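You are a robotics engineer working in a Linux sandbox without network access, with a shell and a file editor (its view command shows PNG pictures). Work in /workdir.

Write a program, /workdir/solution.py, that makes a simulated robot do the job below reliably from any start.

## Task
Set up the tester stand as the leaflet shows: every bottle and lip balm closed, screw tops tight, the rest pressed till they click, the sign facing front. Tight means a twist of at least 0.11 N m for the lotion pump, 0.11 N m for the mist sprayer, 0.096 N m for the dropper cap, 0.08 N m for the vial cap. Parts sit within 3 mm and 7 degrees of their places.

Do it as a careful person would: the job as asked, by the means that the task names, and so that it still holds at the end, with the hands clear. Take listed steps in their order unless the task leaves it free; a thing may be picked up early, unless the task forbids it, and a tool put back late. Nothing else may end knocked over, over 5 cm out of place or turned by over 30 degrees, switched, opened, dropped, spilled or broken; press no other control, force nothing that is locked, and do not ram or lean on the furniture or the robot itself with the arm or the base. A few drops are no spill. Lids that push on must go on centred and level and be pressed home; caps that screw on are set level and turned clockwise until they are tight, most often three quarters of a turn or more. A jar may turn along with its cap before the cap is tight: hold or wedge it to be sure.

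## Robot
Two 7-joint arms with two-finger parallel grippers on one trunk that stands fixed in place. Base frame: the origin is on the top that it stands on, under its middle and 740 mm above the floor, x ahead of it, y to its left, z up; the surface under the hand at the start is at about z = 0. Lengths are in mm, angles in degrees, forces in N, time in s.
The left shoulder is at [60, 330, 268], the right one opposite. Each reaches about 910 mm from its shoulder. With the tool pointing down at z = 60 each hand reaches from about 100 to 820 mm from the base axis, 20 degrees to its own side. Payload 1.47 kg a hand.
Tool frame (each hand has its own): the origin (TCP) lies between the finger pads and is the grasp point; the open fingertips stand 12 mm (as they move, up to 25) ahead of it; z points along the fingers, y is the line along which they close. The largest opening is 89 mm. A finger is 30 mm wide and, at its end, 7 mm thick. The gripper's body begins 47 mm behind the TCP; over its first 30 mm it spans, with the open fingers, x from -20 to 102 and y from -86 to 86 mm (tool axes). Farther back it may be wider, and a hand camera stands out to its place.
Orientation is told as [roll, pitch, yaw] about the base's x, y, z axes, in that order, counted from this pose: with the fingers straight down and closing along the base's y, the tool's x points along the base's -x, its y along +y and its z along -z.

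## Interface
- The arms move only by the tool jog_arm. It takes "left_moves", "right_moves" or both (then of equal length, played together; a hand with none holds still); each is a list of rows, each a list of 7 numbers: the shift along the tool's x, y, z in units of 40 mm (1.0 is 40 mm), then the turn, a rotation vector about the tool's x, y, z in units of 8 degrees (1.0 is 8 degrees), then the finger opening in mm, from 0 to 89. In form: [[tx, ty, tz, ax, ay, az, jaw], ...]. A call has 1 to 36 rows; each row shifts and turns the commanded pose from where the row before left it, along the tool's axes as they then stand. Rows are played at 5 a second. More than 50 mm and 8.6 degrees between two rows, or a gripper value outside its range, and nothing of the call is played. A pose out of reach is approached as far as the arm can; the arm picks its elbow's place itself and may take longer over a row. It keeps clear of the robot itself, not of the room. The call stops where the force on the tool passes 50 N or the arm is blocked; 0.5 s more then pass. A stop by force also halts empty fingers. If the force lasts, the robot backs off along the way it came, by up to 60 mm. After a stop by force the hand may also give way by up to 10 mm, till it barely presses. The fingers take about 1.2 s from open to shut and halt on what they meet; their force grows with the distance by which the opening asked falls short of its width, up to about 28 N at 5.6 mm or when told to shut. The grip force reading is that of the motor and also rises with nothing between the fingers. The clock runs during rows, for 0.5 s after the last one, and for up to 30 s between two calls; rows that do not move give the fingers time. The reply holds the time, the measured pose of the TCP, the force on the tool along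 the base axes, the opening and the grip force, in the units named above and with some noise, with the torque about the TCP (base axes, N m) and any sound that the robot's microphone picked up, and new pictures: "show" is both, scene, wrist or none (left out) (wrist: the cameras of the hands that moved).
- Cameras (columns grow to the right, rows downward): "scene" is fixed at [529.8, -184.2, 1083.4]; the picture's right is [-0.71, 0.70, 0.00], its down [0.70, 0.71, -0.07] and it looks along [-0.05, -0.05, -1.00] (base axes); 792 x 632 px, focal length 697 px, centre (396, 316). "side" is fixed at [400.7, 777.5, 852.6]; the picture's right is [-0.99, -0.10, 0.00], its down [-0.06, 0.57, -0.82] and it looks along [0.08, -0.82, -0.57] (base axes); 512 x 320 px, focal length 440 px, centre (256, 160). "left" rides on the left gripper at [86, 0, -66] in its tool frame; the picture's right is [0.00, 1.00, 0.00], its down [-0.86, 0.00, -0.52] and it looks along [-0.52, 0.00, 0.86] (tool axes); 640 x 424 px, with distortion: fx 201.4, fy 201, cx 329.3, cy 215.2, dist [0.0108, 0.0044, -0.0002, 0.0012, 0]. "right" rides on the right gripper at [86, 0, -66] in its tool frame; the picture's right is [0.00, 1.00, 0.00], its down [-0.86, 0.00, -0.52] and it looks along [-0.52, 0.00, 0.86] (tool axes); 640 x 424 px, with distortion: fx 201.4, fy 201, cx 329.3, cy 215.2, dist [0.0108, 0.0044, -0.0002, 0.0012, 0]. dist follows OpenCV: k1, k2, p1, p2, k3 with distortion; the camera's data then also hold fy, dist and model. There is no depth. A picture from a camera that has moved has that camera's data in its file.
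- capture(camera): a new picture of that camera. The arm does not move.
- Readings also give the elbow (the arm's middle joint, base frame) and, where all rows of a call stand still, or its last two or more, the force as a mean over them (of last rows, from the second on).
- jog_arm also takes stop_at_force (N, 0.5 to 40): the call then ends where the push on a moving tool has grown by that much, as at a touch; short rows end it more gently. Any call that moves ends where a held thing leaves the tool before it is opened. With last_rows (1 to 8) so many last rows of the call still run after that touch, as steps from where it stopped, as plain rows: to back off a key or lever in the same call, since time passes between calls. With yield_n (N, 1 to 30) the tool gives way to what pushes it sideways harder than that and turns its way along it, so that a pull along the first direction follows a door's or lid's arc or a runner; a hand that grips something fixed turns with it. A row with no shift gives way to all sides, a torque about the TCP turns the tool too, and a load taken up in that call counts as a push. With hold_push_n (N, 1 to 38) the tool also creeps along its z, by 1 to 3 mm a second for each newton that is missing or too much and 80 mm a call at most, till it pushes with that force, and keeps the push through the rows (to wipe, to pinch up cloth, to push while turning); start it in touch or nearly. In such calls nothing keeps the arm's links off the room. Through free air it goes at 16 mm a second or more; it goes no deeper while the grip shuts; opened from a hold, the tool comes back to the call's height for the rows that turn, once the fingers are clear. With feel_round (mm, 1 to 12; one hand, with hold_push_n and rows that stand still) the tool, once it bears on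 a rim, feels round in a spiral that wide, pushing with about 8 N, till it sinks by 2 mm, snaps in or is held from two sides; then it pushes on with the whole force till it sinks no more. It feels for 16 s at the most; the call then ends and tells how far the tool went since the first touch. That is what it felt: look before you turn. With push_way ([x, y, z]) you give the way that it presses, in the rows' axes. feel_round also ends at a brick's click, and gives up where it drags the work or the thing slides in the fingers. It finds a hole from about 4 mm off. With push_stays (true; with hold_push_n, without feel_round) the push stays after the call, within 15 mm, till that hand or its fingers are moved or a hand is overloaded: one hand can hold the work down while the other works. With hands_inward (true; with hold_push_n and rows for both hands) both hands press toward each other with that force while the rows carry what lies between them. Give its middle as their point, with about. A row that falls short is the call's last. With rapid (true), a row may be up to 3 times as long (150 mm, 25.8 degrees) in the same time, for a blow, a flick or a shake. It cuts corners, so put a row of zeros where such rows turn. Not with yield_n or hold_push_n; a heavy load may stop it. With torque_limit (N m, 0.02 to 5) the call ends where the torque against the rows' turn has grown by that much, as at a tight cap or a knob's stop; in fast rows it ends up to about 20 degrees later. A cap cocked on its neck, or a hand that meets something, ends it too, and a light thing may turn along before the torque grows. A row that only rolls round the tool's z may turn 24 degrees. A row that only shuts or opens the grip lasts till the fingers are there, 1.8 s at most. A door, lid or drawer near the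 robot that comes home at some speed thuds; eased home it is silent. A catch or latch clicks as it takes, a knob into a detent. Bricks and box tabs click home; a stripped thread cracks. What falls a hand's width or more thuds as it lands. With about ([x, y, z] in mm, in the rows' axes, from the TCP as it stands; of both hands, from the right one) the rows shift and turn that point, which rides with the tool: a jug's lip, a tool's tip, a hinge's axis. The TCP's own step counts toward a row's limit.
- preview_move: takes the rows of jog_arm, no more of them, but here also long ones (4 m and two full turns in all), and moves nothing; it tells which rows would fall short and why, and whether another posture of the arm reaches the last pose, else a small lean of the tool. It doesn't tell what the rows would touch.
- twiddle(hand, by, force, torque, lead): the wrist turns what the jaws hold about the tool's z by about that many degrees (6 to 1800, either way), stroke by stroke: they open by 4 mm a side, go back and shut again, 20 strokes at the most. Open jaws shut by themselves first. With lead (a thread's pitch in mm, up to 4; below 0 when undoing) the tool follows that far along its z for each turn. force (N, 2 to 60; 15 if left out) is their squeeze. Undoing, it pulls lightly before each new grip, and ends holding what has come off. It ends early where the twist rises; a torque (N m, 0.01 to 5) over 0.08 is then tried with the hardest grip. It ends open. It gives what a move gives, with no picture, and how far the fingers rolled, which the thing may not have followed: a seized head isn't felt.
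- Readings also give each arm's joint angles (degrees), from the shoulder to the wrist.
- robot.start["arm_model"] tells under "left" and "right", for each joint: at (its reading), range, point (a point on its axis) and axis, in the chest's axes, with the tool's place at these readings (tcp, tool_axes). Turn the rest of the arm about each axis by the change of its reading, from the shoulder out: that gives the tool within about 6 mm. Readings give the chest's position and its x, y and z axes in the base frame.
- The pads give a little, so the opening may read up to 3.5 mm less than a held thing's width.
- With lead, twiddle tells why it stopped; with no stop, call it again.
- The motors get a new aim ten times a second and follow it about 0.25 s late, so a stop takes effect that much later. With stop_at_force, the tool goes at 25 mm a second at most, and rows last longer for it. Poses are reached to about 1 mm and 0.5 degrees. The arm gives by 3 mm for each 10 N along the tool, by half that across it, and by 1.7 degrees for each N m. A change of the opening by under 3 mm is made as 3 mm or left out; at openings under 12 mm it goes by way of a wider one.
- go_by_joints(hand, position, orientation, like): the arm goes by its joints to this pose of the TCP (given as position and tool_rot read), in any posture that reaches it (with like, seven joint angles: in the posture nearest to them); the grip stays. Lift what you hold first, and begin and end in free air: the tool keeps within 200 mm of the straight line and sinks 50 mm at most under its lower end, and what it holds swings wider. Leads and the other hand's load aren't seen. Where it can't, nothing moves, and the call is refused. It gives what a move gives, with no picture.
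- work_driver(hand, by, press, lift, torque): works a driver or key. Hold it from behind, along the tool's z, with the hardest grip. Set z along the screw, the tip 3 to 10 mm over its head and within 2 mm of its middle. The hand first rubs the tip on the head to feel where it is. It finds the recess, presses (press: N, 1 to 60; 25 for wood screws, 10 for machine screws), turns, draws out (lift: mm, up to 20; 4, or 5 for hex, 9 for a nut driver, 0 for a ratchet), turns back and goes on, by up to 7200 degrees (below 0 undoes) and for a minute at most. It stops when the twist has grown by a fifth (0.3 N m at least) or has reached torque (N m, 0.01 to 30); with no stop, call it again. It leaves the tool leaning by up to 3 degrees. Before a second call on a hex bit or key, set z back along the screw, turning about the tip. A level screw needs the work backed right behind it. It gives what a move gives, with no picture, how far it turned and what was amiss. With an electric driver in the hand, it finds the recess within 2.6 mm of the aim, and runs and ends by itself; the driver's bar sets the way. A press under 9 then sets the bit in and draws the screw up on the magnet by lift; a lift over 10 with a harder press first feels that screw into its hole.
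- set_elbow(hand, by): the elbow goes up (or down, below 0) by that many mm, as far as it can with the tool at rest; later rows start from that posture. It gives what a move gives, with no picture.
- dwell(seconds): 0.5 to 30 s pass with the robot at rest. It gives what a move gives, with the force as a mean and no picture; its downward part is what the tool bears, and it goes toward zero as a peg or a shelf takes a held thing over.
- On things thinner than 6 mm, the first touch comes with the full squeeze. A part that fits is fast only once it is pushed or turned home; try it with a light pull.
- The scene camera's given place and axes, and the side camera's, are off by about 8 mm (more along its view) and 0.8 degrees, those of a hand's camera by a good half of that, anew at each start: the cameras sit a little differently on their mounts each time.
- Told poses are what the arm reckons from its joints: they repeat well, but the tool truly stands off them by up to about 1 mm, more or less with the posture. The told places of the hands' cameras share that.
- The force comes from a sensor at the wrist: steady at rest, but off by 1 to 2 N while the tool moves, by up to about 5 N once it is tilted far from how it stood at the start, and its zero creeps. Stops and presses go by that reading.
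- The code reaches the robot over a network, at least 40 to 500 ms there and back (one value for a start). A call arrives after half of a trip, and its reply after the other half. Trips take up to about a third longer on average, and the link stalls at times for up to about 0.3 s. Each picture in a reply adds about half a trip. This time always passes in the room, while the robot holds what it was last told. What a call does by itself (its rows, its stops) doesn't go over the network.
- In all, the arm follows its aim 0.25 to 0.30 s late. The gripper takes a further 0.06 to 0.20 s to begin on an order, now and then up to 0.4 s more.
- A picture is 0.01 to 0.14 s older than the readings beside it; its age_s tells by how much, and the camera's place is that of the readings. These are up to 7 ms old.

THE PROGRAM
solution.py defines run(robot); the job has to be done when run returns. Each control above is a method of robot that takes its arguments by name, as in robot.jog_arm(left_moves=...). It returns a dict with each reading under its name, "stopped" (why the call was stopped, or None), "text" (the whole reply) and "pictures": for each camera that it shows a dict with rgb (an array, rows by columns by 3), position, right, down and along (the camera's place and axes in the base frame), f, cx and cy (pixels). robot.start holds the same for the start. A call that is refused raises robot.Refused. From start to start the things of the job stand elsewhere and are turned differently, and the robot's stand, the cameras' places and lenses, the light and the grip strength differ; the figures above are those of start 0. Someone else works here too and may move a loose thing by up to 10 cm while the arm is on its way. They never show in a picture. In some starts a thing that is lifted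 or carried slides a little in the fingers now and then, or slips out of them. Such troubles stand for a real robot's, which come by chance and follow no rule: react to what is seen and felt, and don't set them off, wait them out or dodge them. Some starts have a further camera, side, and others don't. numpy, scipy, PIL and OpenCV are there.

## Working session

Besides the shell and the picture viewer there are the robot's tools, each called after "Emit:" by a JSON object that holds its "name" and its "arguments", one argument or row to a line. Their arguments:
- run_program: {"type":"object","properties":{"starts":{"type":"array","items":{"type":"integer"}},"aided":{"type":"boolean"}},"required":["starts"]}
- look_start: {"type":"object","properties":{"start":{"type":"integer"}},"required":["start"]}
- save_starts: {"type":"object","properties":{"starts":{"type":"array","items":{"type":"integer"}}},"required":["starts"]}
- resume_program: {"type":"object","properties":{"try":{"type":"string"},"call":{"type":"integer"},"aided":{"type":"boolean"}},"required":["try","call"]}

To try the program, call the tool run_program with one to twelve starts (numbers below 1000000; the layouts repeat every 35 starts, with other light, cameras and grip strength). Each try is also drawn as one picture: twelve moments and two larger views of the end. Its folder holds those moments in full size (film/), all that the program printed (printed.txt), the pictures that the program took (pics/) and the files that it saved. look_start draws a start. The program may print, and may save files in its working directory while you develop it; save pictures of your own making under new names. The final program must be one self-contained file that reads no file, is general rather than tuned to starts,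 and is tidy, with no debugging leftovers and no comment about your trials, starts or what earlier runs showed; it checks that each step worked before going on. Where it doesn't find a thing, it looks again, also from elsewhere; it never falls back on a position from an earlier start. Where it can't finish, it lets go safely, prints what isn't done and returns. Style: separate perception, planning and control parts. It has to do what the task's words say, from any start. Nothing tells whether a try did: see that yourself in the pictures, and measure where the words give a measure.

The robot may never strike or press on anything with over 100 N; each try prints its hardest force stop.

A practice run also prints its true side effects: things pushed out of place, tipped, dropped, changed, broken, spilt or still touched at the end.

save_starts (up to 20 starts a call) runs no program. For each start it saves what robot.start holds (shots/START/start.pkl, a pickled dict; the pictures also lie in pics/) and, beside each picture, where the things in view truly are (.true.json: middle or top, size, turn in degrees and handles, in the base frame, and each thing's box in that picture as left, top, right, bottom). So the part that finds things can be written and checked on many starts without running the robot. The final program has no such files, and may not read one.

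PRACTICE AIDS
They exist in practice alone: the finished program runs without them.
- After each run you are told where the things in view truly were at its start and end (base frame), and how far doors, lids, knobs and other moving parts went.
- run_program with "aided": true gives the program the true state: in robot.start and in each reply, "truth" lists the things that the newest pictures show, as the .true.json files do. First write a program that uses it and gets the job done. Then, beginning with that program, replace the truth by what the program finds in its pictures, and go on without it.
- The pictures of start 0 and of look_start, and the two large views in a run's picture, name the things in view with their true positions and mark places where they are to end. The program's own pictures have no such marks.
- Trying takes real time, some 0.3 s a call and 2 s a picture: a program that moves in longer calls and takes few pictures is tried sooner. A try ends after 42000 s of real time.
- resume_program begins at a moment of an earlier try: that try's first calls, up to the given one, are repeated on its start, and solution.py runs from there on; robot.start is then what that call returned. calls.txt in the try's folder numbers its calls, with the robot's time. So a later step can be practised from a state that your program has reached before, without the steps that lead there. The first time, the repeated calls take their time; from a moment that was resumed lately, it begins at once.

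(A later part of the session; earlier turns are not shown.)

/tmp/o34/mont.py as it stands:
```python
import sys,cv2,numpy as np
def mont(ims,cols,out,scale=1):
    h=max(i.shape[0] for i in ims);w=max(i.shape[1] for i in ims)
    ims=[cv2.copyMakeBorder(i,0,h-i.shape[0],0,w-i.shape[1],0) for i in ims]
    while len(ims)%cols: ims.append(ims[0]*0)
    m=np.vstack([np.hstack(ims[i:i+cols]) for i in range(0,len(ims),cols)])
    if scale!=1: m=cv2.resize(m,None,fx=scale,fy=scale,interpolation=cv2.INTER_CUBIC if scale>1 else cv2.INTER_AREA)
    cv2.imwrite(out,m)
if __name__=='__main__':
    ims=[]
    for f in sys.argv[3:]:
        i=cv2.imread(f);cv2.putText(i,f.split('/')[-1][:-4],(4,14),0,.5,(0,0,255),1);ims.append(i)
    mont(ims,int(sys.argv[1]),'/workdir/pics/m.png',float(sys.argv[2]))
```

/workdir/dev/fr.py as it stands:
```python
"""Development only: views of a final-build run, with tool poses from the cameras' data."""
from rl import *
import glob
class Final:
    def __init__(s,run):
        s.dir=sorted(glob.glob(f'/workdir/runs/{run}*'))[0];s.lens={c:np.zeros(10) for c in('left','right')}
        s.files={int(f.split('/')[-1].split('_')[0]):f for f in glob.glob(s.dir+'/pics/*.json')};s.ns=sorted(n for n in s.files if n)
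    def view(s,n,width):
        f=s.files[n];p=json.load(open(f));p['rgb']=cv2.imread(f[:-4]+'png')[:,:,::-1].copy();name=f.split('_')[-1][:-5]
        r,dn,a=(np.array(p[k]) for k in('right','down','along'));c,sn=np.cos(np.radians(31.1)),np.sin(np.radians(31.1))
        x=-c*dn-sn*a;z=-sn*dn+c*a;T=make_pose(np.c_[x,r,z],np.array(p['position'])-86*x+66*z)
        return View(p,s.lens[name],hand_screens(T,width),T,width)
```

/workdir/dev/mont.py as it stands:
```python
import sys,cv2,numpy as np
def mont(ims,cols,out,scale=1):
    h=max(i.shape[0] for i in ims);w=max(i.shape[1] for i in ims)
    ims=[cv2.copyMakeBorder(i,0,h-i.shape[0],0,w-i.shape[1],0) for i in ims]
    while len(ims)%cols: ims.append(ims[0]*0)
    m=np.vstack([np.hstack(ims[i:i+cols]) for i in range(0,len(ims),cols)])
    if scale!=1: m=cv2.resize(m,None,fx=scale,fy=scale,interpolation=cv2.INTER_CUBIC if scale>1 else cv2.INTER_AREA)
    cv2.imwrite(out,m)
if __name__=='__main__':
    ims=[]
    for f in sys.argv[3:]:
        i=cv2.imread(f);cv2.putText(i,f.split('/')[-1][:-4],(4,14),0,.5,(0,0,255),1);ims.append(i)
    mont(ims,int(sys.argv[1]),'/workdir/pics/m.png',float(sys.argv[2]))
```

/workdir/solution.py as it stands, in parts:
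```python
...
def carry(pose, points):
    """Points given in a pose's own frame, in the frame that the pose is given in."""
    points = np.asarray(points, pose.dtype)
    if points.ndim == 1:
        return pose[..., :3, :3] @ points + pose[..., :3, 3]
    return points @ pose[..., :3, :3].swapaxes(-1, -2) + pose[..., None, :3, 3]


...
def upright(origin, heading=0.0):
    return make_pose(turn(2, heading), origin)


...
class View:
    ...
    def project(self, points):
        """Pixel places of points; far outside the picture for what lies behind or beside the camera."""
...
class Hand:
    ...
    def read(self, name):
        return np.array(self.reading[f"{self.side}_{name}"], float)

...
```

Emit:
{"name": "run_program", "arguments": {
  "starts": [75,76,77,78,79,80,81,82,83,84]
}}

```text
start 75: the program ran to its end; ended at 1846 s after 1068 calls; force stops 0; side effects: none; picture: runs/043_start75/film.png
truly, at the start (base frame, mm): lotion bottle middle [591.0, -527.0, 53.0], turned 135.0 degrees; mist bottle middle [640.0, -576.0, 48.0], turned 135.0 degrees; serum bottle middle [693.0, -611.0, 40.0], turned 14.0 degrees; scent vial middle [834.0, -571.0, 10.0], turned -131.0 degrees; lip balm tube middle [798.0, -442.0, 38.0], turned 29.0 degrees; lip balm tube middle [620.0, -652.0, 30.0], turned 87.0 degrees; lip balm tube middle [767.0, -612.0, 30.0], turned 140.0 degrees; lip balm tube middle [716.0, -358.0, 38.0], turned -141.0 degrees; header sign middle [432.0, -417.0, 63.0], turned 135.0 degrees; lotion pump middle [307.0, -41.0, 13.0], turned 80.0 degrees; wide clear cover middle [195.0, -84.0, 14.0], turned -169.0 degrees; mist sprayer middle [274.0, -218.0, 60.0], turned 135.0 degrees; slim clear cover middle [377.0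, -31.0, 19.0], turned -31.0 degrees; dropper cap middle [297.0, -296.0, 20.0], turned 16.0 degrees; roller insert middle [212.0, -139.0, 15.0], turned -61.0 degrees; vial cap middle [270.0, -172.0, 19.0], turned -121.0 degrees
truly, at the end (base frame, mm): lotion bottle middle [570.0, -410.0, 79.0], turned 120.0 degrees; mist bottle middle [522.0, -360.0, 74.0], turned 131.0 degrees; serum bottle middle [478.0, -316.0, 66.0], turned 32.0 degrees; scent vial middle [436.0, -274.0, 66.0], turned 81.0 degrees; lip balm tube middle [611.0, -365.0, 46.0], turned -80.0 degrees; lip balm tube middle [569.0, -322.0, 46.0], turned 76.0 degrees; lip balm tube middle [527.0, -280.0, 46.0], turned 18.0 degrees; lip balm tube middle [484.0, -237.0, 46.0], turned -140.0 degrees; header sign middle [475.0, -375.0, 89.0], turned 135.0 degrees; lotion pump middle [570.0, -410.0, 97.0], turned 104.0 degrees; wide clear cover middle [570.0, -410.0, 141.0], turned 91.0 degrees; mist sprayer middle [522.0, -360.0, 92.0], turned -175.0 degrees; slim clear cover middle [522.0, -360.0, 131.0], turned 95.0 degrees; dropper cap middle [478.0, -316.0, 85.0], turned 76.0 degrees; roller insert middle [436.0, -274.0, 101.0], turned 99.0 degrees; vial cap middle [436.0, -274.0, 101.0], turned -18.0 degrees
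The stand is set up.

start 76: the program ran to its end; ended at 1783 s after 1016 calls; force stops 0; side effects: none; picture: runs/043_start76/film.png
truly, at the start (base frame, mm): lotion bottle middle [591.0, -527.0, 53.0], turned 135.0 degrees; mist bottle middle [640.0, -576.0, 48.0], turned 135.0 degrees; serum bottle middle [686.0, -635.0, 40.0], turned 148.0 degrees; scent vial middle [512.0, -175.0, 40.0], turned 5.0 degrees; lip balm tube middle [794.0, -483.0, 38.0], turned 51.0 degrees; lip balm tube middle [496.0, -561.0, 8.0], turned 130.0 degrees; lip balm tube middle [442.0, -499.0, 8.0], turned 132.0 degrees; lip balm tube middle [620.0, -274.0, 38.0], turned 169.0 degrees; header sign middle [432.0, -417.0, 63.0], turned 135.0 degrees; lotion pump middle [243.0, -18.0, 13.0], turned 131.0 degrees; wide clear cover middle [467.0, -66.0, 22.0], turned 116.0 degrees; mist sprayer middle [274.0, -218.0, 60.0], turned 135.0 degrees; slim clear cover middle [399.0, -167.0, 19.0], turned 62.0 degrees; dropper cap middle [248.0, -59.0, 11.0], turned 120.0 degrees; roller insert middle [175.0, -97.0, 8.0], turned 92.0 degrees; vial cap middle [229.0, -287.0, 11.0], turned 88.0 degrees
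truly, at the end (base frame, mm): lotion bottle middle [570.0, -408.0, 79.0], turned 137.0 degrees; mist bottle middle [522.0, -360.0, 74.0], turned 127.0 degrees; serum bottle middle [477.0, -315.0, 66.0], turned 165.0 degrees; scent vial middle [435.0, -274.0, 66.0], turned -66.0 degrees; lip balm tube middle [612.0, -364.0, 46.0], turned -49.0 degrees; lip balm tube middle [568.0, -322.0, 46.0], turned 134.0 degrees; lip balm tube middle [526.0, -280.0, 46.0], turned 169.0 degrees; lip balm tube middle [484.0, -237.0, 46.0], turned -171.0 degrees; header sign middle [475.0, -375.0, 89.0], turned 135.0 degrees; lotion pump middle [570.0, -408.0, 97.0], turned 145.0 degrees; wide clear cover middle [570.0, -408.0, 141.0], turned 83.0 degrees; mist sprayer middle [522.0, -360.0, 92.0], turned 174.0 degrees; slim clear cover middle [522.0, -360.0, 131.0], turned 80.0 degrees; dropper cap middle [477.0, -315.0, 85.0], turned -178.0 degrees; roller insert middle [435.0, -274.0, 101.0], turned 73.0 degrees; vial cap middle [435.0, -274.0, 101.0], turned 79.0 degrees
The stand is set up.

start 77: the program ran to its end; ended at 1870 s after 1044 calls; force stops 0; side effects: none; picture: runs/043_start77/film.png
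truly, at the start (base frame, mm): lotion bottle middle [575.0, -507.0, 53.0], turned -43.0 degrees; mist bottle middle [640.0, -576.0, 48.0], turned 135.0 degrees; serum bottle middle [701.0, -653.0, 40.0], turned 178.0 degrees; scent vial middle [756.0, -402.0, 40.0], turned 96.0 degrees; lip balm tube middle [712.0, -333.0, 38.0], turned -75.0 degrees; lip balm tube middle [453.0, -177.0, 38.0], turned 161.0 degrees; lip balm tube middle [824.0, -472.0, 38.0], turned 19.0 degrees; lip balm tube middle [776.0, -547.0, 38.0], turned -160.0 degrees; header sign middle [431.0, -417.0, 63.0], turned 135.0 degrees; lotion pump middle [395.0, -221.0, 22.0], turned -111.0 degrees; wide clear cover middle [354.0, 11.0, 22.0], turned 140.0 degrees; mist sprayer middle [274.0, -218.0, 60.0], turned 135.0 degrees; slim clear cover middle [293.0, -254.0, 19.0], turned -29.0 degrees; dropper cap middle [202.0, -245.0, 12.0], turned 176.0 degrees; roller insert middle [261.0, -318.0, 8.0], turned -116.0 degrees; vial cap middle [254.0, -135.0, 19.0], turned 150.0 degrees
truly, at the end (base frame, mm): lotion bottle middle [570.0, -408.0, 79.0], turned -56.0 degrees; mist bottle middle [522.0, -361.0, 74.0], turned 117.0 degrees; serum bottle middle [477.0, -315.0, 66.0], turned 174.0 degrees; scent vial middle [435.0, -274.0, 66.0], turned 82.0 degrees; lip balm tube middle [612.0, -365.0, 46.0], turned -115.0 degrees; lip balm tube middle [569.0, -323.0, 46.0], turned 72.0 degrees; lip balm tube middle [527.0, -280.0, 46.0], turned -131.0 degrees; lip balm tube middle [484.0, -238.0, 46.0], turned -90.0 degrees; header sign middle [475.0, -375.0, 89.0], turned 135.0 degrees; lotion pump middle [570.0, -408.0, 97.0], turned 103.0 degrees; wide clear cover middle [570.0, -408.0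, 141.0], turned 83.0 degrees; mist sprayer middle [522.0, -361.0, 92.0], turned -154.0 degrees; slim clear cover middle [522.0, -361.0, 131.0], turned 77.0 degrees; dropper cap middle [477.0, -315.0, 85.0], turned 60.0 degrees; vial cap middle [435.0, -274.0, 101.0], turned 155.0 degrees; balm cap middle [612.0, -365.0, 71.0], turned 85.0 degrees
Trouble: no way is found to bring the slim cover to its place.
The stand is set up.

start 78: the program ran to its end; ended at 1742 s after 1005 calls; force stops 0; side effects: none; picture: runs/043_start78/film.png
truly, at the start (base frame, mm): lotion bottle middle [591.0, -527.0, 53.0], turned 135.0 degrees; mist bottle middle [640.0, -593.0, 48.0], turned 46.0 degrees; serum bottle middle [683.0, -618.0, 40.0], turned 135.0 degrees; scent vial middle [772.0, -476.0, 40.0], turned 158.0 degrees; lip balm tube middle [622.0, -442.0, 38.0], turned -37.0 degrees; lip balm tube middle [656.0, -276.0, 38.0], turned 83.0 degrees; lip balm tube middle [794.0, -400.0, 38.0], turned 4.0 degrees; lip balm tube middle [724.0, -371.0, 38.0], turned -23.0 degrees; header sign middle [432.0, -417.0, 63.0], turned 135.0 degrees; lotion pump middle [270.0, -320.0, 14.0], turned 10.0 degrees; wide clear cover middle [480.0, -135.0, 22.0], turned -132.0 degrees; mist sprayer middle [274.0, -218.0, 60.0], turned 135.0 degrees; slim clear cover middle [374.0, 2.0, 19.0], turned -12.0 degrees; dropper cap middle [186.0, -244.0, 12.0], turned 169.0 degrees; vial cap middle [433.0, -65.0, 19.0], turned 115.0 degrees; balm cap middle [323.0, -95.0, 17.0], turned -110.0 degrees
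truly, at the end (base frame, mm): lotion bottle middle [570.0, -409.0, 79.0], turned 130.0 degrees; mist bottle middle [522.0, -360.0, 74.0], turned 44.0 degrees; serum bottle middle [476.0, -315.0, 66.0], turned 178.0 degrees; scent vial middle [436.0, -275.0, 66.0], turned 106.0 degrees; lip balm tube middle [612.0, -365.0, 46.0], turned 62.0 degrees; lip balm tube middle [569.0, -323.0, 46.0], turned -97.0 degrees; lip balm tube middle [527.0, -280.0, 46.0], turned -157.0 degrees; lip balm tube middle [484.0, -238.0, 46.0], turned -22.0 degrees; header sign middle [474.0, -375.0, 89.0], turned 135.0 degrees; lotion pump middle [570.0, -409.0, 97.0], turned 66.0 degrees; wide clear cover middle [570.0, -409.0, 141.0], turned -148.0 degrees; mist sprayer middle [522.0, -360.0, 92.0], turned -179.0 degrees; slim clear cover middle [522.0, -360.0, 131.0], turned 82.0 degrees; dropper cap middle [476.0, -315.0, 85.0], turned 27.0 degrees; roller insert middle [436.0, -275.0, 101.0], turned 129.0 degrees; vial cap middle [436.0, -275.0, 101.0], turned 132.0 degrees
Trouble: the green tube is no longer as it was.
The stand is set up.

start 79: the program ran to its end; ended at 1900 s after 1091 calls; force stops 0; side effects: none; picture: runs/043_start79/film.png
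truly, at the start (base frame, mm): lotion bottle middle [591.0, -527.0, 53.0], turned 135.0 degrees; mist bottle middle [668.0, -627.0, 48.0], turned -70.0 degrees; serum bottle middle [710.0, -667.0, 32.0], turned -167.0 degrees; scent vial middle [564.0, -222.0, 40.0], turned 28.0 degrees; lip balm tube middle [801.0, -486.0, 38.0], turned -154.0 degrees; lip balm tube middle [751.0, -587.0, 38.0], turned -81.0 degrees; lip balm tube middle [705.0, -593.0, 38.0], turned -126.0 degrees; lip balm tube middle [756.0, -497.0, 38.0], turned 139.0 degrees; header sign middle [432.0, -417.0, 63.0], turned 135.0 degrees; lotion pump middle [345.0, -248.0, 22.0], turned 179.0 degrees; wide clear cover middle [230.0, -51.0, 14.0], turned -107.0 degrees; mist sprayer middle [274.0, -218.0, 60.0], turned 135.0 degrees; slim clear cover middle [256.0, -117.0, 19.0], turned -117.0 degrees; dropper cap middle [330.0, 16.0, 12.0], turned 173.0 degrees; roller insert middle [363.0, -208.0, 16.0], turned 159.0 degrees; vial cap middle [402.0, -63.0, 19.0], turned -132.0 degrees
truly, at the end (base frame, mm): lotion bottle middle [570.0, -408.0, 79.0], turned 136.0 degrees; mist bottle middle [522.0, -360.0, 74.0], turned -58.0 degrees; serum bottle middle [477.0, -315.0, 66.0], turned -139.0 degrees; scent vial middle [436.0, -274.0, 66.0], turned 6.0 degrees; lip balm tube middle [611.0, -364.0, 46.0], turned 66.0 degrees; lip balm tube middle [569.0, -322.0, 46.0], turned 139.0 degrees; lip balm tube middle [527.0, -280.0, 46.0], turned -146.0 degrees; lip balm tube middle [484.0, -237.0, 46.0], turned 43.0 degrees; header sign middle [475.0, -375.0, 89.0], turned 135.0 degrees; lotion pump middle [570.0, -408.0, 97.0], turned 61.0 degrees; wide clear cover middle [570.0, -408.0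, 141.0], turned 133.0 degrees; mist sprayer middle [522.0, -360.0, 92.0], turned -163.0 degrees; slim clear cover middle [522.0, -360.0, 131.0], turned 87.0 degrees; dropper cap middle [477.0, -315.0, 85.0], turned -43.0 degrees; vial cap middle [436.0, -274.0, 101.0], turned 85.0 degrees; balm cap middle [611.0, -364.0, 71.0], turned 170.0 degrees
Trouble: the slim cover is held upside down.
Trouble: the slim cover has slid out of its grip.
Trouble: the yellow cap does not go into its place.
The stand is set up.

start 80: the program ran to its end; ended at 2040 s after 1071 calls; force stops 0; side effects: none; picture: runs/043_start80/film.png
truly, at the start (base frame, mm): lotion bottle middle [591.0, -527.0, 53.0], turned 135.0 degrees; mist bottle middle [640.0, -576.0, 48.0], turned 135.0 degrees; serum bottle middle [683.0, -618.0, 40.0], turned 135.0 degrees; scent vial middle [659.0, -661.0, 40.0], turned 64.0 degrees; lip balm tube middle [692.0, -377.0, 38.0], turned -51.0 degrees; lip balm tube middle [551.0, -197.0, 38.0], turned -22.0 degrees; lip balm tube middle [794.0, -517.0, 38.0], turned -25.0 degrees; lip balm tube middle [695.0, -452.0, 38.0], turned -104.0 degrees; header sign middle [432.0, -417.0, 63.0], turned 135.0 degrees; lotion pump middle [440.0, -115.0, 22.0], turned 0.0 degrees; wide clear cover middle [401.0, -81.0, 22.0], turned 158.0 degrees; mist sprayer middle [274.0, -218.0, 60.0], turned 135.0 degrees; slim clear cover middle [396.0, -10.0, 19.0], turned -75.0 degrees; dropper cap middle [294.0, -301.0, 20.0], turned 127.0 degrees; roller insert middle [172.0, -207.0, 8.0], turned 31.0 degrees; vial cap middle [333.0, 54.0, 11.0], turned -165.0 degrees
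truly, at the end (base frame, mm): lotion bottle middle [571.0, -409.0, 79.0], turned 138.0 degrees; mist bottle middle [522.0, -361.0, 74.0], turned 22.0 degrees; serum bottle middle [477.0, -315.0, 66.0], turned 166.0 degrees; scent vial middle [437.0, -275.0, 66.0], turned -5.0 degrees; lip balm tube middle [612.0, -365.0, 46.0], turned -131.0 degrees; lip balm tube middle [570.0, -323.0, 46.0], turned -62.0 degrees; lip balm tube middle [527.0, -280.0, 46.0], turned -163.0 degrees; lip balm tube middle [484.0, -237.0, 46.0], turned -92.0 degrees; header sign middle [475.0, -375.0, 89.0], turned 135.0 degrees; lotion pump middle [571.0, -409.0, 97.0], turned 57.0 degrees; wide clear cover middle [571.0, -409.0, 141.0], turned 127.0 degrees; mist sprayer middle [522.0, -361.0, 92.0], turned 51.0 degrees; slim clear cover middle [522.0, -361.0, 131.0], turned 58.0 degrees; dropper cap middle [477.0, -315.0, 85.0], turned 75.0 degrees; roller insert middle [437.0, -275.0, 101.0], turned -39.0 degrees; vial cap middle [437.0, -275.0, 101.0], turned 3.0 degrees
Trouble: the roller insert is no longer as it was.
The stand is set up.

start 81: the program ran to its end; ended at 1769 s after 1071 calls; force stops 0; side effects: none; picture: runs/043_start81/film.png
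truly, at the start (base frame, mm): lotion bottle middle [590.0, -527.0, 53.0], turned 135.0 degrees; mist bottle middle [650.0, -561.0, 48.0], turned -140.0 degrees; serum bottle middle [682.0, -619.0, 40.0], turned 135.0 degrees; scent vial middle [590.0, -594.0, 40.0], turned -132.0 degrees; lip balm tube middle [764.0, -453.0, 38.0], turned 106.0 degrees; lip balm tube middle [750.0, -552.0, 38.0], turned -164.0 degrees; lip balm tube middle [624.0, -654.0, 30.0], turned 10.0 degrees; lip balm tube middle [617.0, -263.0, 38.0], turned -161.0 degrees; header sign middle [431.0, -417.0, 63.0], turned 135.0 degrees; lotion pump middle [239.0, -266.0, 22.0], turned -143.0 degrees; wide clear cover middle [164.0, -109.0, 14.0], turned 179.0 degrees; mist sprayer middle [274.0, -218.0, 60.0], turned 135.0 degrees; slim clear cover middle [214.0, -207.0, 19.0], turned 40.0 degrees; dropper cap middle [311.0, -159.0, 20.0], turned -172.0 degrees; roller insert middle [453.0, -130.0, 16.0], turned 76.0 degrees; vial cap middle [423.0, -86.0, 19.0], turned -96.0 degrees
truly, at the end (base frame, mm): lotion bottle middle [570.0, -409.0, 79.0], turned 132.0 degrees; mist bottle middle [522.0, -361.0, 74.0], turned 44.0 degrees; serum bottle middle [477.0, -315.0, 66.0], turned -177.0 degrees; scent vial middle [436.0, -275.0, 66.0], turned -136.0 degrees; lip balm tube middle [611.0, -365.0, 46.0], turned 26.0 degrees; lip balm tube middle [569.0, -323.0, 46.0], turned 106.0 degrees; lip balm tube middle [526.0, -280.0, 46.0], turned 29.0 degrees; lip balm tube middle [484.0, -239.0, 46.0], turned 149.0 degrees; header sign middle [475.0, -375.0, 89.0], turned 135.0 degrees; lotion pump middle [570.0, -409.0, 97.0], turned 84.0 degrees; wide clear cover middle [570.0, -409.0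, 141.0], turned 29.0 degrees; mist sprayer middle [522.0, -361.0, 92.0], turned 16.0 degrees; slim clear cover middle [522.0, -361.0, 131.0], turned 80.0 degrees; dropper cap middle [477.0, -315.0, 85.0], turned 179.0 degrees; roller insert middle [436.0, -275.0, 101.0], turned 32.0 degrees; vial cap middle [436.0, -275.0, 101.0], turned 65.0 degrees
Trouble: the serum bottle slipped out of the fingers.
Trouble: the slim cover is held upside down.
Trouble: the right hand did not get where it was sent (stopped in row 1 (right hand): the force on the tool changed by as much as was asked; the commanded pose now lies on the row's line, as far along as the tool got).
The stand is set up.

start 82: the program ran to its end; ended at 2096 s after 1078 calls; force stops 0; side effects: none; picture: runs/043_start82/film.png
truly, at the start (base frame, mm): lotion bottle middle [591.0, -527.0, 53.0], turned 135.0 degrees; mist bottle middle [640.0, -576.0, 48.0], turned 135.0 degrees; serum bottle middle [683.0, -618.0, 40.0], turned 135.0 degrees; scent vial middle [574.0, -186.0, 40.0], turned -8.0 degrees; lip balm tube middle [748.0, -581.0, 38.0], turned 149.0 degrees; lip balm tube middle [662.0, -521.0, 38.0], turned -160.0 degrees; lip balm tube middle [810.0, -517.0, 38.0], turned 145.0 degrees; lip balm tube middle [711.0, -689.0, 8.0], turned -135.0 degrees; header sign middle [432.0, -417.0, 63.0], turned 135.0 degrees; lotion pump middle [140.0, -142.0, 14.0], turned -56.0 degrees; wide clear cover middle [347.0, -22.0, 22.0], turned -40.0 degrees; mist sprayer middle [274.0, -218.0, 60.0], turned 135.0 degrees; slim clear cover middle [368.0, -113.0, 19.0], turned -129.0 degrees; dropper cap middle [302.0, -246.0, 20.0], turned -36.0 degrees; roller insert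 middle [269.0, -296.0, 9.0], turned -149.0 degrees; vial cap middle [467.0, -118.0, 19.0], turned -78.0 degrees
truly, at the end (base frame, mm): lotion bottle middle [571.0, -409.0, 79.0], turned 123.0 degrees; mist bottle middle [523.0, -362.0, 74.0], turned 51.0 degrees; serum bottle middle [478.0, -316.0, 66.0], turned 168.0 degrees; scent vial middle [437.0, -275.0, 66.0], turned -48.0 degrees; lip balm tube middle [612.0, -365.0, 46.0], turned 9.0 degrees; lip balm tube middle [570.0, -323.0, 46.0], turned 30.0 degrees; lip balm tube middle [527.0, -280.0, 46.0], turned 6.0 degrees; lip balm tube middle [484.0, -238.0, 46.0], turned -159.0 degrees; header sign middle [475.0, -375.0, 89.0], turned 135.0 degrees; lotion pump middle [571.0, -409.0, 97.0], turned 43.0 degrees; wide clear cover middle [571.0, -409.0, 141.0], turned -91.0 degrees; mist sprayer middle [523.0, -362.0, 92.0], turned 82.0 degrees; slim clear cover middle [523.0, -362.0, 131.0], turned 54.0 degrees; dropper cap middle [478.0, -316.0, 85.0], turned 112.0 degrees; roller insert middle [437.0, -275.0, 101.0], turned 113.0 degrees; vial cap middle [437.0, -275.0, 101.0], turned 83.0 degrees
The stand is set up.

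start 83: the program ran to its end; ended at 1726 s after 1003 calls; force stops 0; side effects: none; picture: runs/043_start83/film.png
truly, at the start (base frame, mm): lotion bottle middle [590.0, -527.0, 53.0], turned 135.0 degrees; mist bottle middle [640.0, -576.0, 48.0], turned 135.0 degrees; serum bottle middle [682.0, -619.0, 40.0], turned 135.0 degrees; scent vial middle [796.0, -553.0, 40.0], turned 118.0 degrees; lip balm tube middle [597.0, -602.0, 38.0], turned -155.0 degrees; lip balm tube middle [808.0, -483.0, 38.0], turned 4.0 degrees; lip balm tube middle [630.0, -289.0, 38.0], turned -120.0 degrees; lip balm tube middle [610.0, -224.0, 38.0], turned -43.0 degrees; header sign middle [431.0, -417.0, 63.0], turned 135.0 degrees; lotion pump middle [155.0, -179.0, 14.0], turned 52.0 degrees; wide clear cover middle [339.0, -173.0, 22.0], turned -22.0 degrees; mist sprayer middle [274.0, -218.0, 60.0], turned 135.0 degrees; slim clear cover middle [246.0, -42.0, 11.0], turned -150.0 degrees; dropper cap middle [350.0, -30.0, 20.0], turned 44.0 degrees; roller insert middle [348.0, -219.0, 16.0], turned 69.0 degrees; vial cap middle [385.0, -111.0, 19.0], turned 110.0 degrees
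truly, at the end (base frame, mm): lotion bottle middle [570.0, -410.0, 79.0], turned 141.0 degrees; mist bottle middle [521.0, -361.0, 74.0], turned 130.0 degrees; serum bottle middle [478.0, -316.0, 66.0], turned 116.0 degrees; scent vial middle [436.0, -275.0, 66.0], turned 71.0 degrees; lip balm tube middle [611.0, -365.0, 46.0], turned -155.0 degrees; lip balm tube middle [569.0, -323.0, 46.0], turned -86.0 degrees; lip balm tube middle [527.0, -281.0, 46.0], turned -79.0 degrees; lip balm tube middle [484.0, -238.0, 46.0], turned -38.0 degrees; header sign middle [475.0, -376.0, 89.0], turned 135.0 degrees; lotion pump middle [570.0, -410.0, 97.0], turned 80.0 degrees; wide clear cover middle [570.0, -410.0, 141.0], turned -63.0 degrees; mist sprayer middle [521.0, -361.0, 92.0], turned 57.0 degrees; slim clear cover middle [521.0, -361.0, 131.0], turned 76.0 degrees; dropper cap middle [478.0, -316.0, 85.0], turned -178.0 degrees; roller insert middle [436.0, -275.0, 101.0], turned 44.0 degrees; vial cap middle [436.0, -275.0, 101.0], turned 81.0 degrees
The stand is set up.

start 84: the program ran to its end; ended at 1569 s after 943 calls; force stops 0; side effects: none; picture: runs/043_start84/film.png
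truly, at the start (base frame, mm): lotion bottle middle [555.0, -491.0, 53.0], turned 135.0 degrees; mist bottle middle [613.0, -548.0, 48.0], turned -104.0 degrees; serum bottle middle [676.0, -592.0, 40.0], turned -59.0 degrees; scent vial middle [709.0, -471.0, 40.0], turned 127.0 degrees; lip balm tube middle [683.0, -307.0, 38.0], turned -66.0 degrees; lip balm tube middle [649.0, -421.0, 38.0], turned -175.0 degrees; lip balm tube middle [769.0, -539.0, 30.0], turned 23.0 degrees; lip balm tube middle [625.0, -654.0, 30.0], turned 50.0 degrees; header sign middle [396.0, -382.0, 63.0], turned 135.0 degrees; lotion pump middle [317.0, 2.0, 22.0], turned -163.0 degrees; wide clear cover middle [262.0, 11.0, 14.0], turned -40.0 degrees; mist sprayer middle [239.0, -182.0, 60.0], turned 135.0 degrees; slim clear cover middle [337.0, -136.0, 19.0], turned 142.0 degrees; dropper cap middle [106.0, -139.0, 12.0], turned -68.0 degrees; roller insert middle [390.0, -7.0, 16.0], turned 135.0 degrees; vial cap middle [303.0, -72.0, 19.0], turned -5.0 degrees
truly, at the end (base frame, mm): lotion bottle middle [535.0, -373.0, 79.0], turned 154.0 degrees; mist bottle middle [488.0, -325.0, 74.0], turned -124.0 degrees; serum bottle middle [442.0, -279.0, 66.0], turned -18.0 degrees; scent vial middle [401.0, -239.0, 66.0], turned 94.0 degrees; lip balm tube middle [577.0, -329.0, 46.0], turned -76.0 degrees; lip balm tube middle [534.0, -287.0, 46.0], turned -175.0 degrees; lip balm tube middle [492.0, -245.0, 46.0], turned -56.0 degrees; lip balm tube middle [449.0, -203.0, 46.0], turned 81.0 degrees; header sign middle [440.0, -339.0, 89.0], turned 135.0 degrees; lotion pump middle [535.0, -373.0, 97.0], turned 104.0 degrees; wide clear cover middle [535.0, -373.0, 141.0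], turned -105.0 degrees; mist sprayer middle [488.0, -325.0, 92.0], turned 171.0 degrees; slim clear cover middle [488.0, -325.0, 131.0], turned 94.0 degrees; dropper cap middle [442.0, -279.0, 85.0], turned 110.0 degrees; roller insert middle [401.0, -239.0, 101.0], turned 112.0 degrees; vial cap middle [401.0, -239.0, 101.0], turned 111.0 degrees
The stand is set up.
```

```bash
cd /workdir/dev; cmp /workdir/solution.py /workdir/runs/043_start75/solution.py && echo same-file; python - <<'EOF'
import glob,json,cv2,numpy as np
from mont import mont
from fr import *
ims=[]
for s in range(75,85):
    F=Final(f'043_start{s}');n=F.ns[-1];best=None
    c=np.array([480.4,-296.9,0] if s==84 else [515.5,-332,0]);st=upright(c,135)
    pts=carry(st,np.array([[x,-43.6,z] for x in(-90,-30,30,90) for z in(45,75)]))
    f=F.files[n];v=F.view(n,8);uv=v.project(pts);im=cv2.imread(f[:-4]+'png')
    m=uv.mean(0).astype(int);x0=int(np.clip(m[0]-90,0,640-220));y0=int(np.clip(m[1]-140,0,424-280))
    im=cv2.resize(im[y0:y0+280,x0:x0+220],None,fx=1.5,fy=1.5,interpolation=cv2.INTER_CUBIC);cv2.putText(im,str(s),(4,20),0,.7,(0,0,255),2);ims.append(im)
mont(ims,5,'/workdir/pics/m.png')
ims=[]
for s in range(75,85):
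    im=cv2.imread(f'/workdir/runs/043_start{s}/film.png')[600:,660:1260];im=cv2.resize(im,None,fx=.66,fy=.66,interpolation=cv2.INTER_AREA);cv2.putText(im,str(s),(4,20),0,.7,(0,0,255),2);ims.append(im)
mont(ims,4,'/workdir/pics/m2.png')
ims=[]
for s in range(75,85):
    im=cv2.imread(sorted(glob.glob(f'/workdir/runs/043_start{s}/film/*.png'))[-1]);im=cv2.resize(im,(400,int(400*im.shape[0]/im.shape[1])),interpolation=cv2.INTER_AREA);cv2.putText(im,str(s),(4,20),0,.7,(0,0,255),2);ims.append(im)
mont(ims,4,'/workdir/pics/m3.png')
EOF
```

```text
same-file
```

View /workdir/pics/m.png

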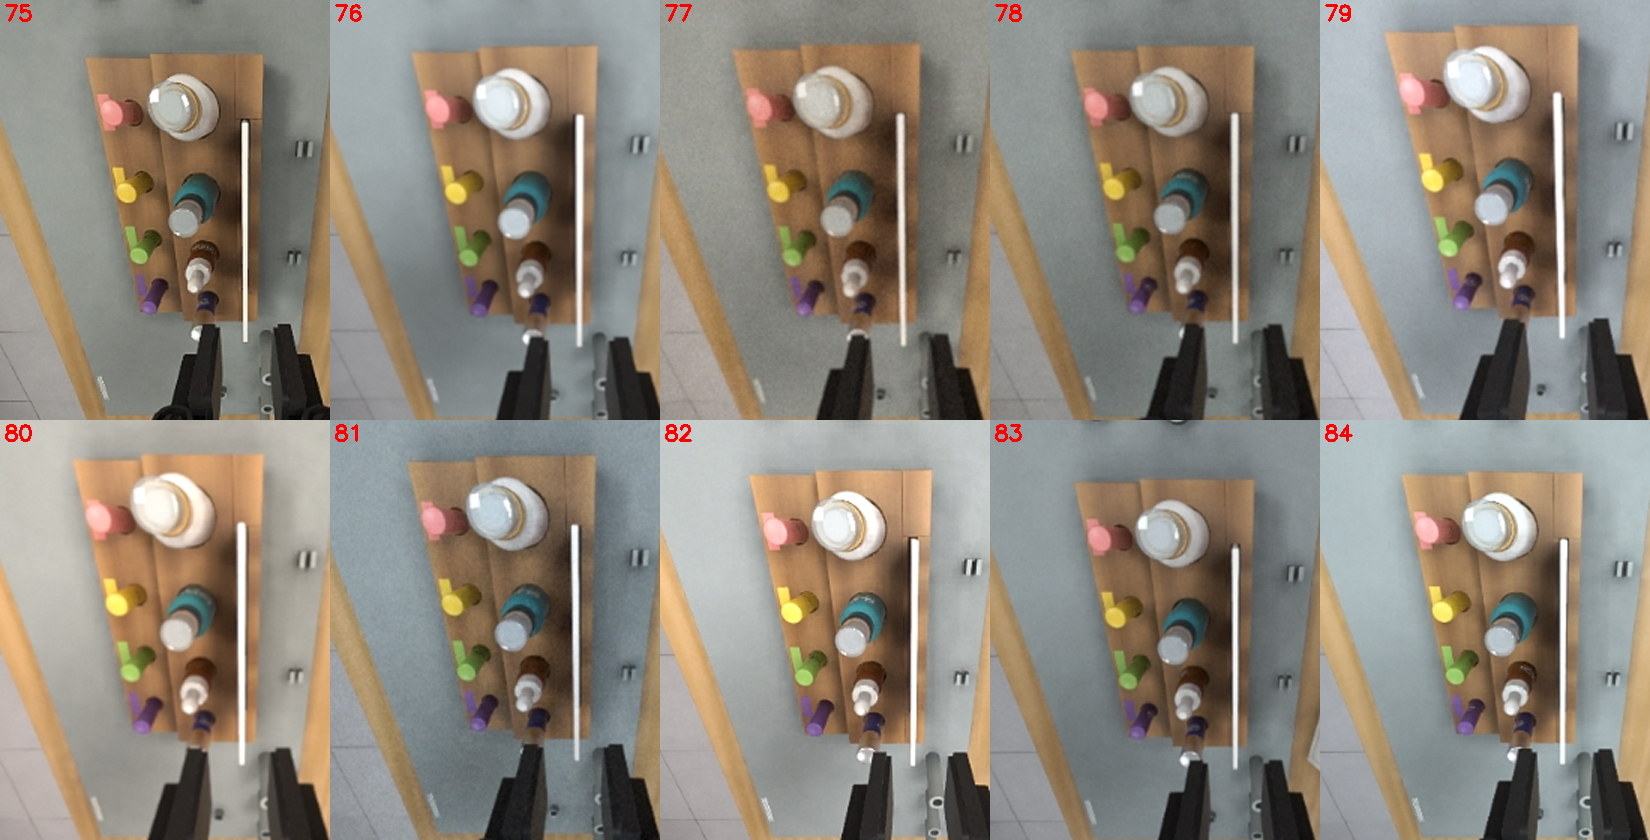

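View /workdir/pics/m3.png

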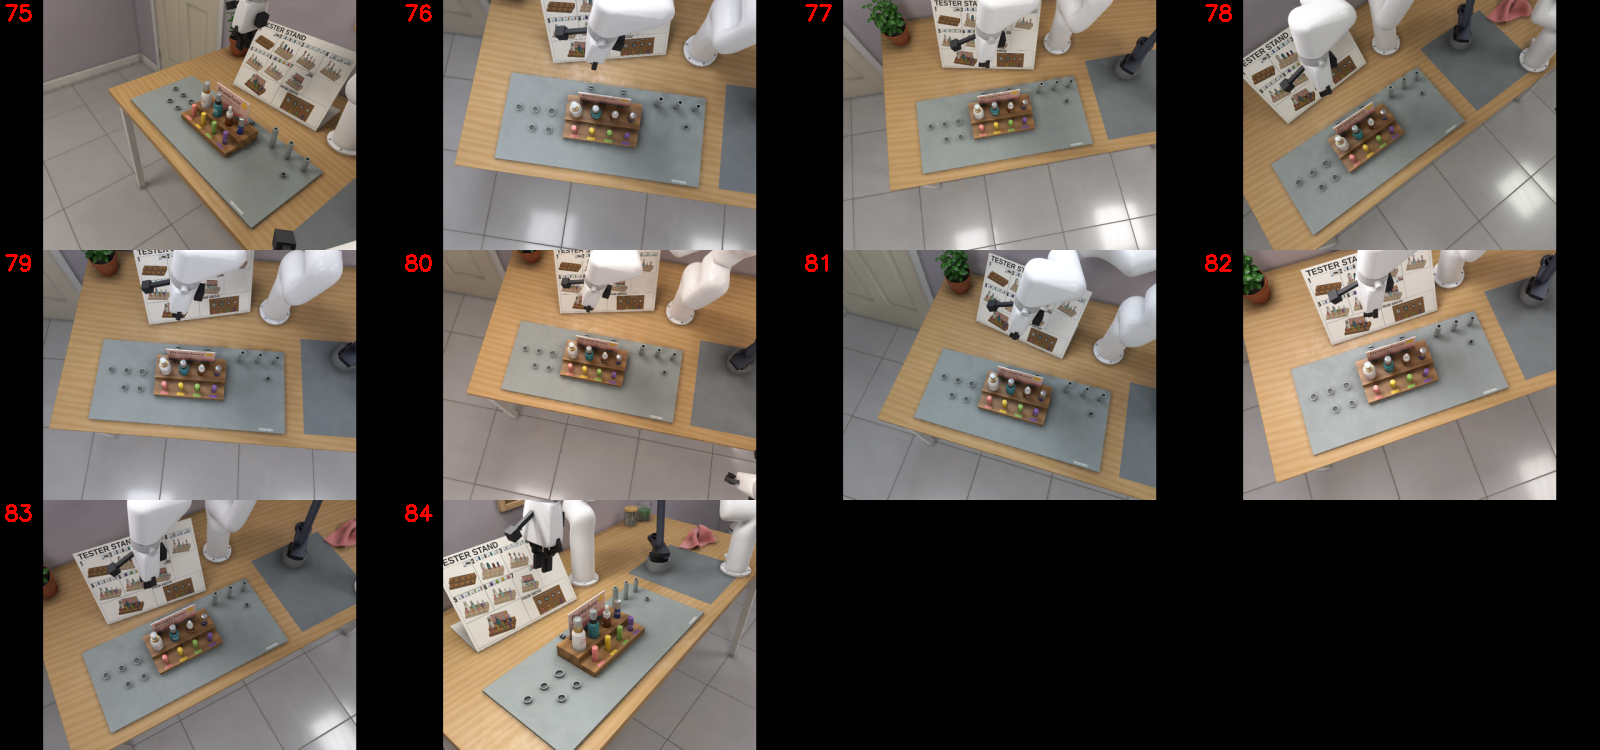

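```bash
cd /workdir && wc -l solution.py && python3 -c "import ast;ast.parse(open('solution.py').read());print('parses')" && grep -nE "DEBUG|open\(|truth|pickle|np\.load|imread|imwrite" solution.py | head; ls -d */ | head -30; for f in $(find . -path ./dev -prune -o -name 'solution.py' -print | grep 043 | head -3); do cmp $f solution.py && echo "same as $f"; done
```

```text
3390 solution.py
parses
dev/
pics/
runs/
shots/
start0/
same as ./runs/043_start75/solution.py
same as ./runs/043_start79/solution.py
same as ./runs/043_start76/solution.py
```

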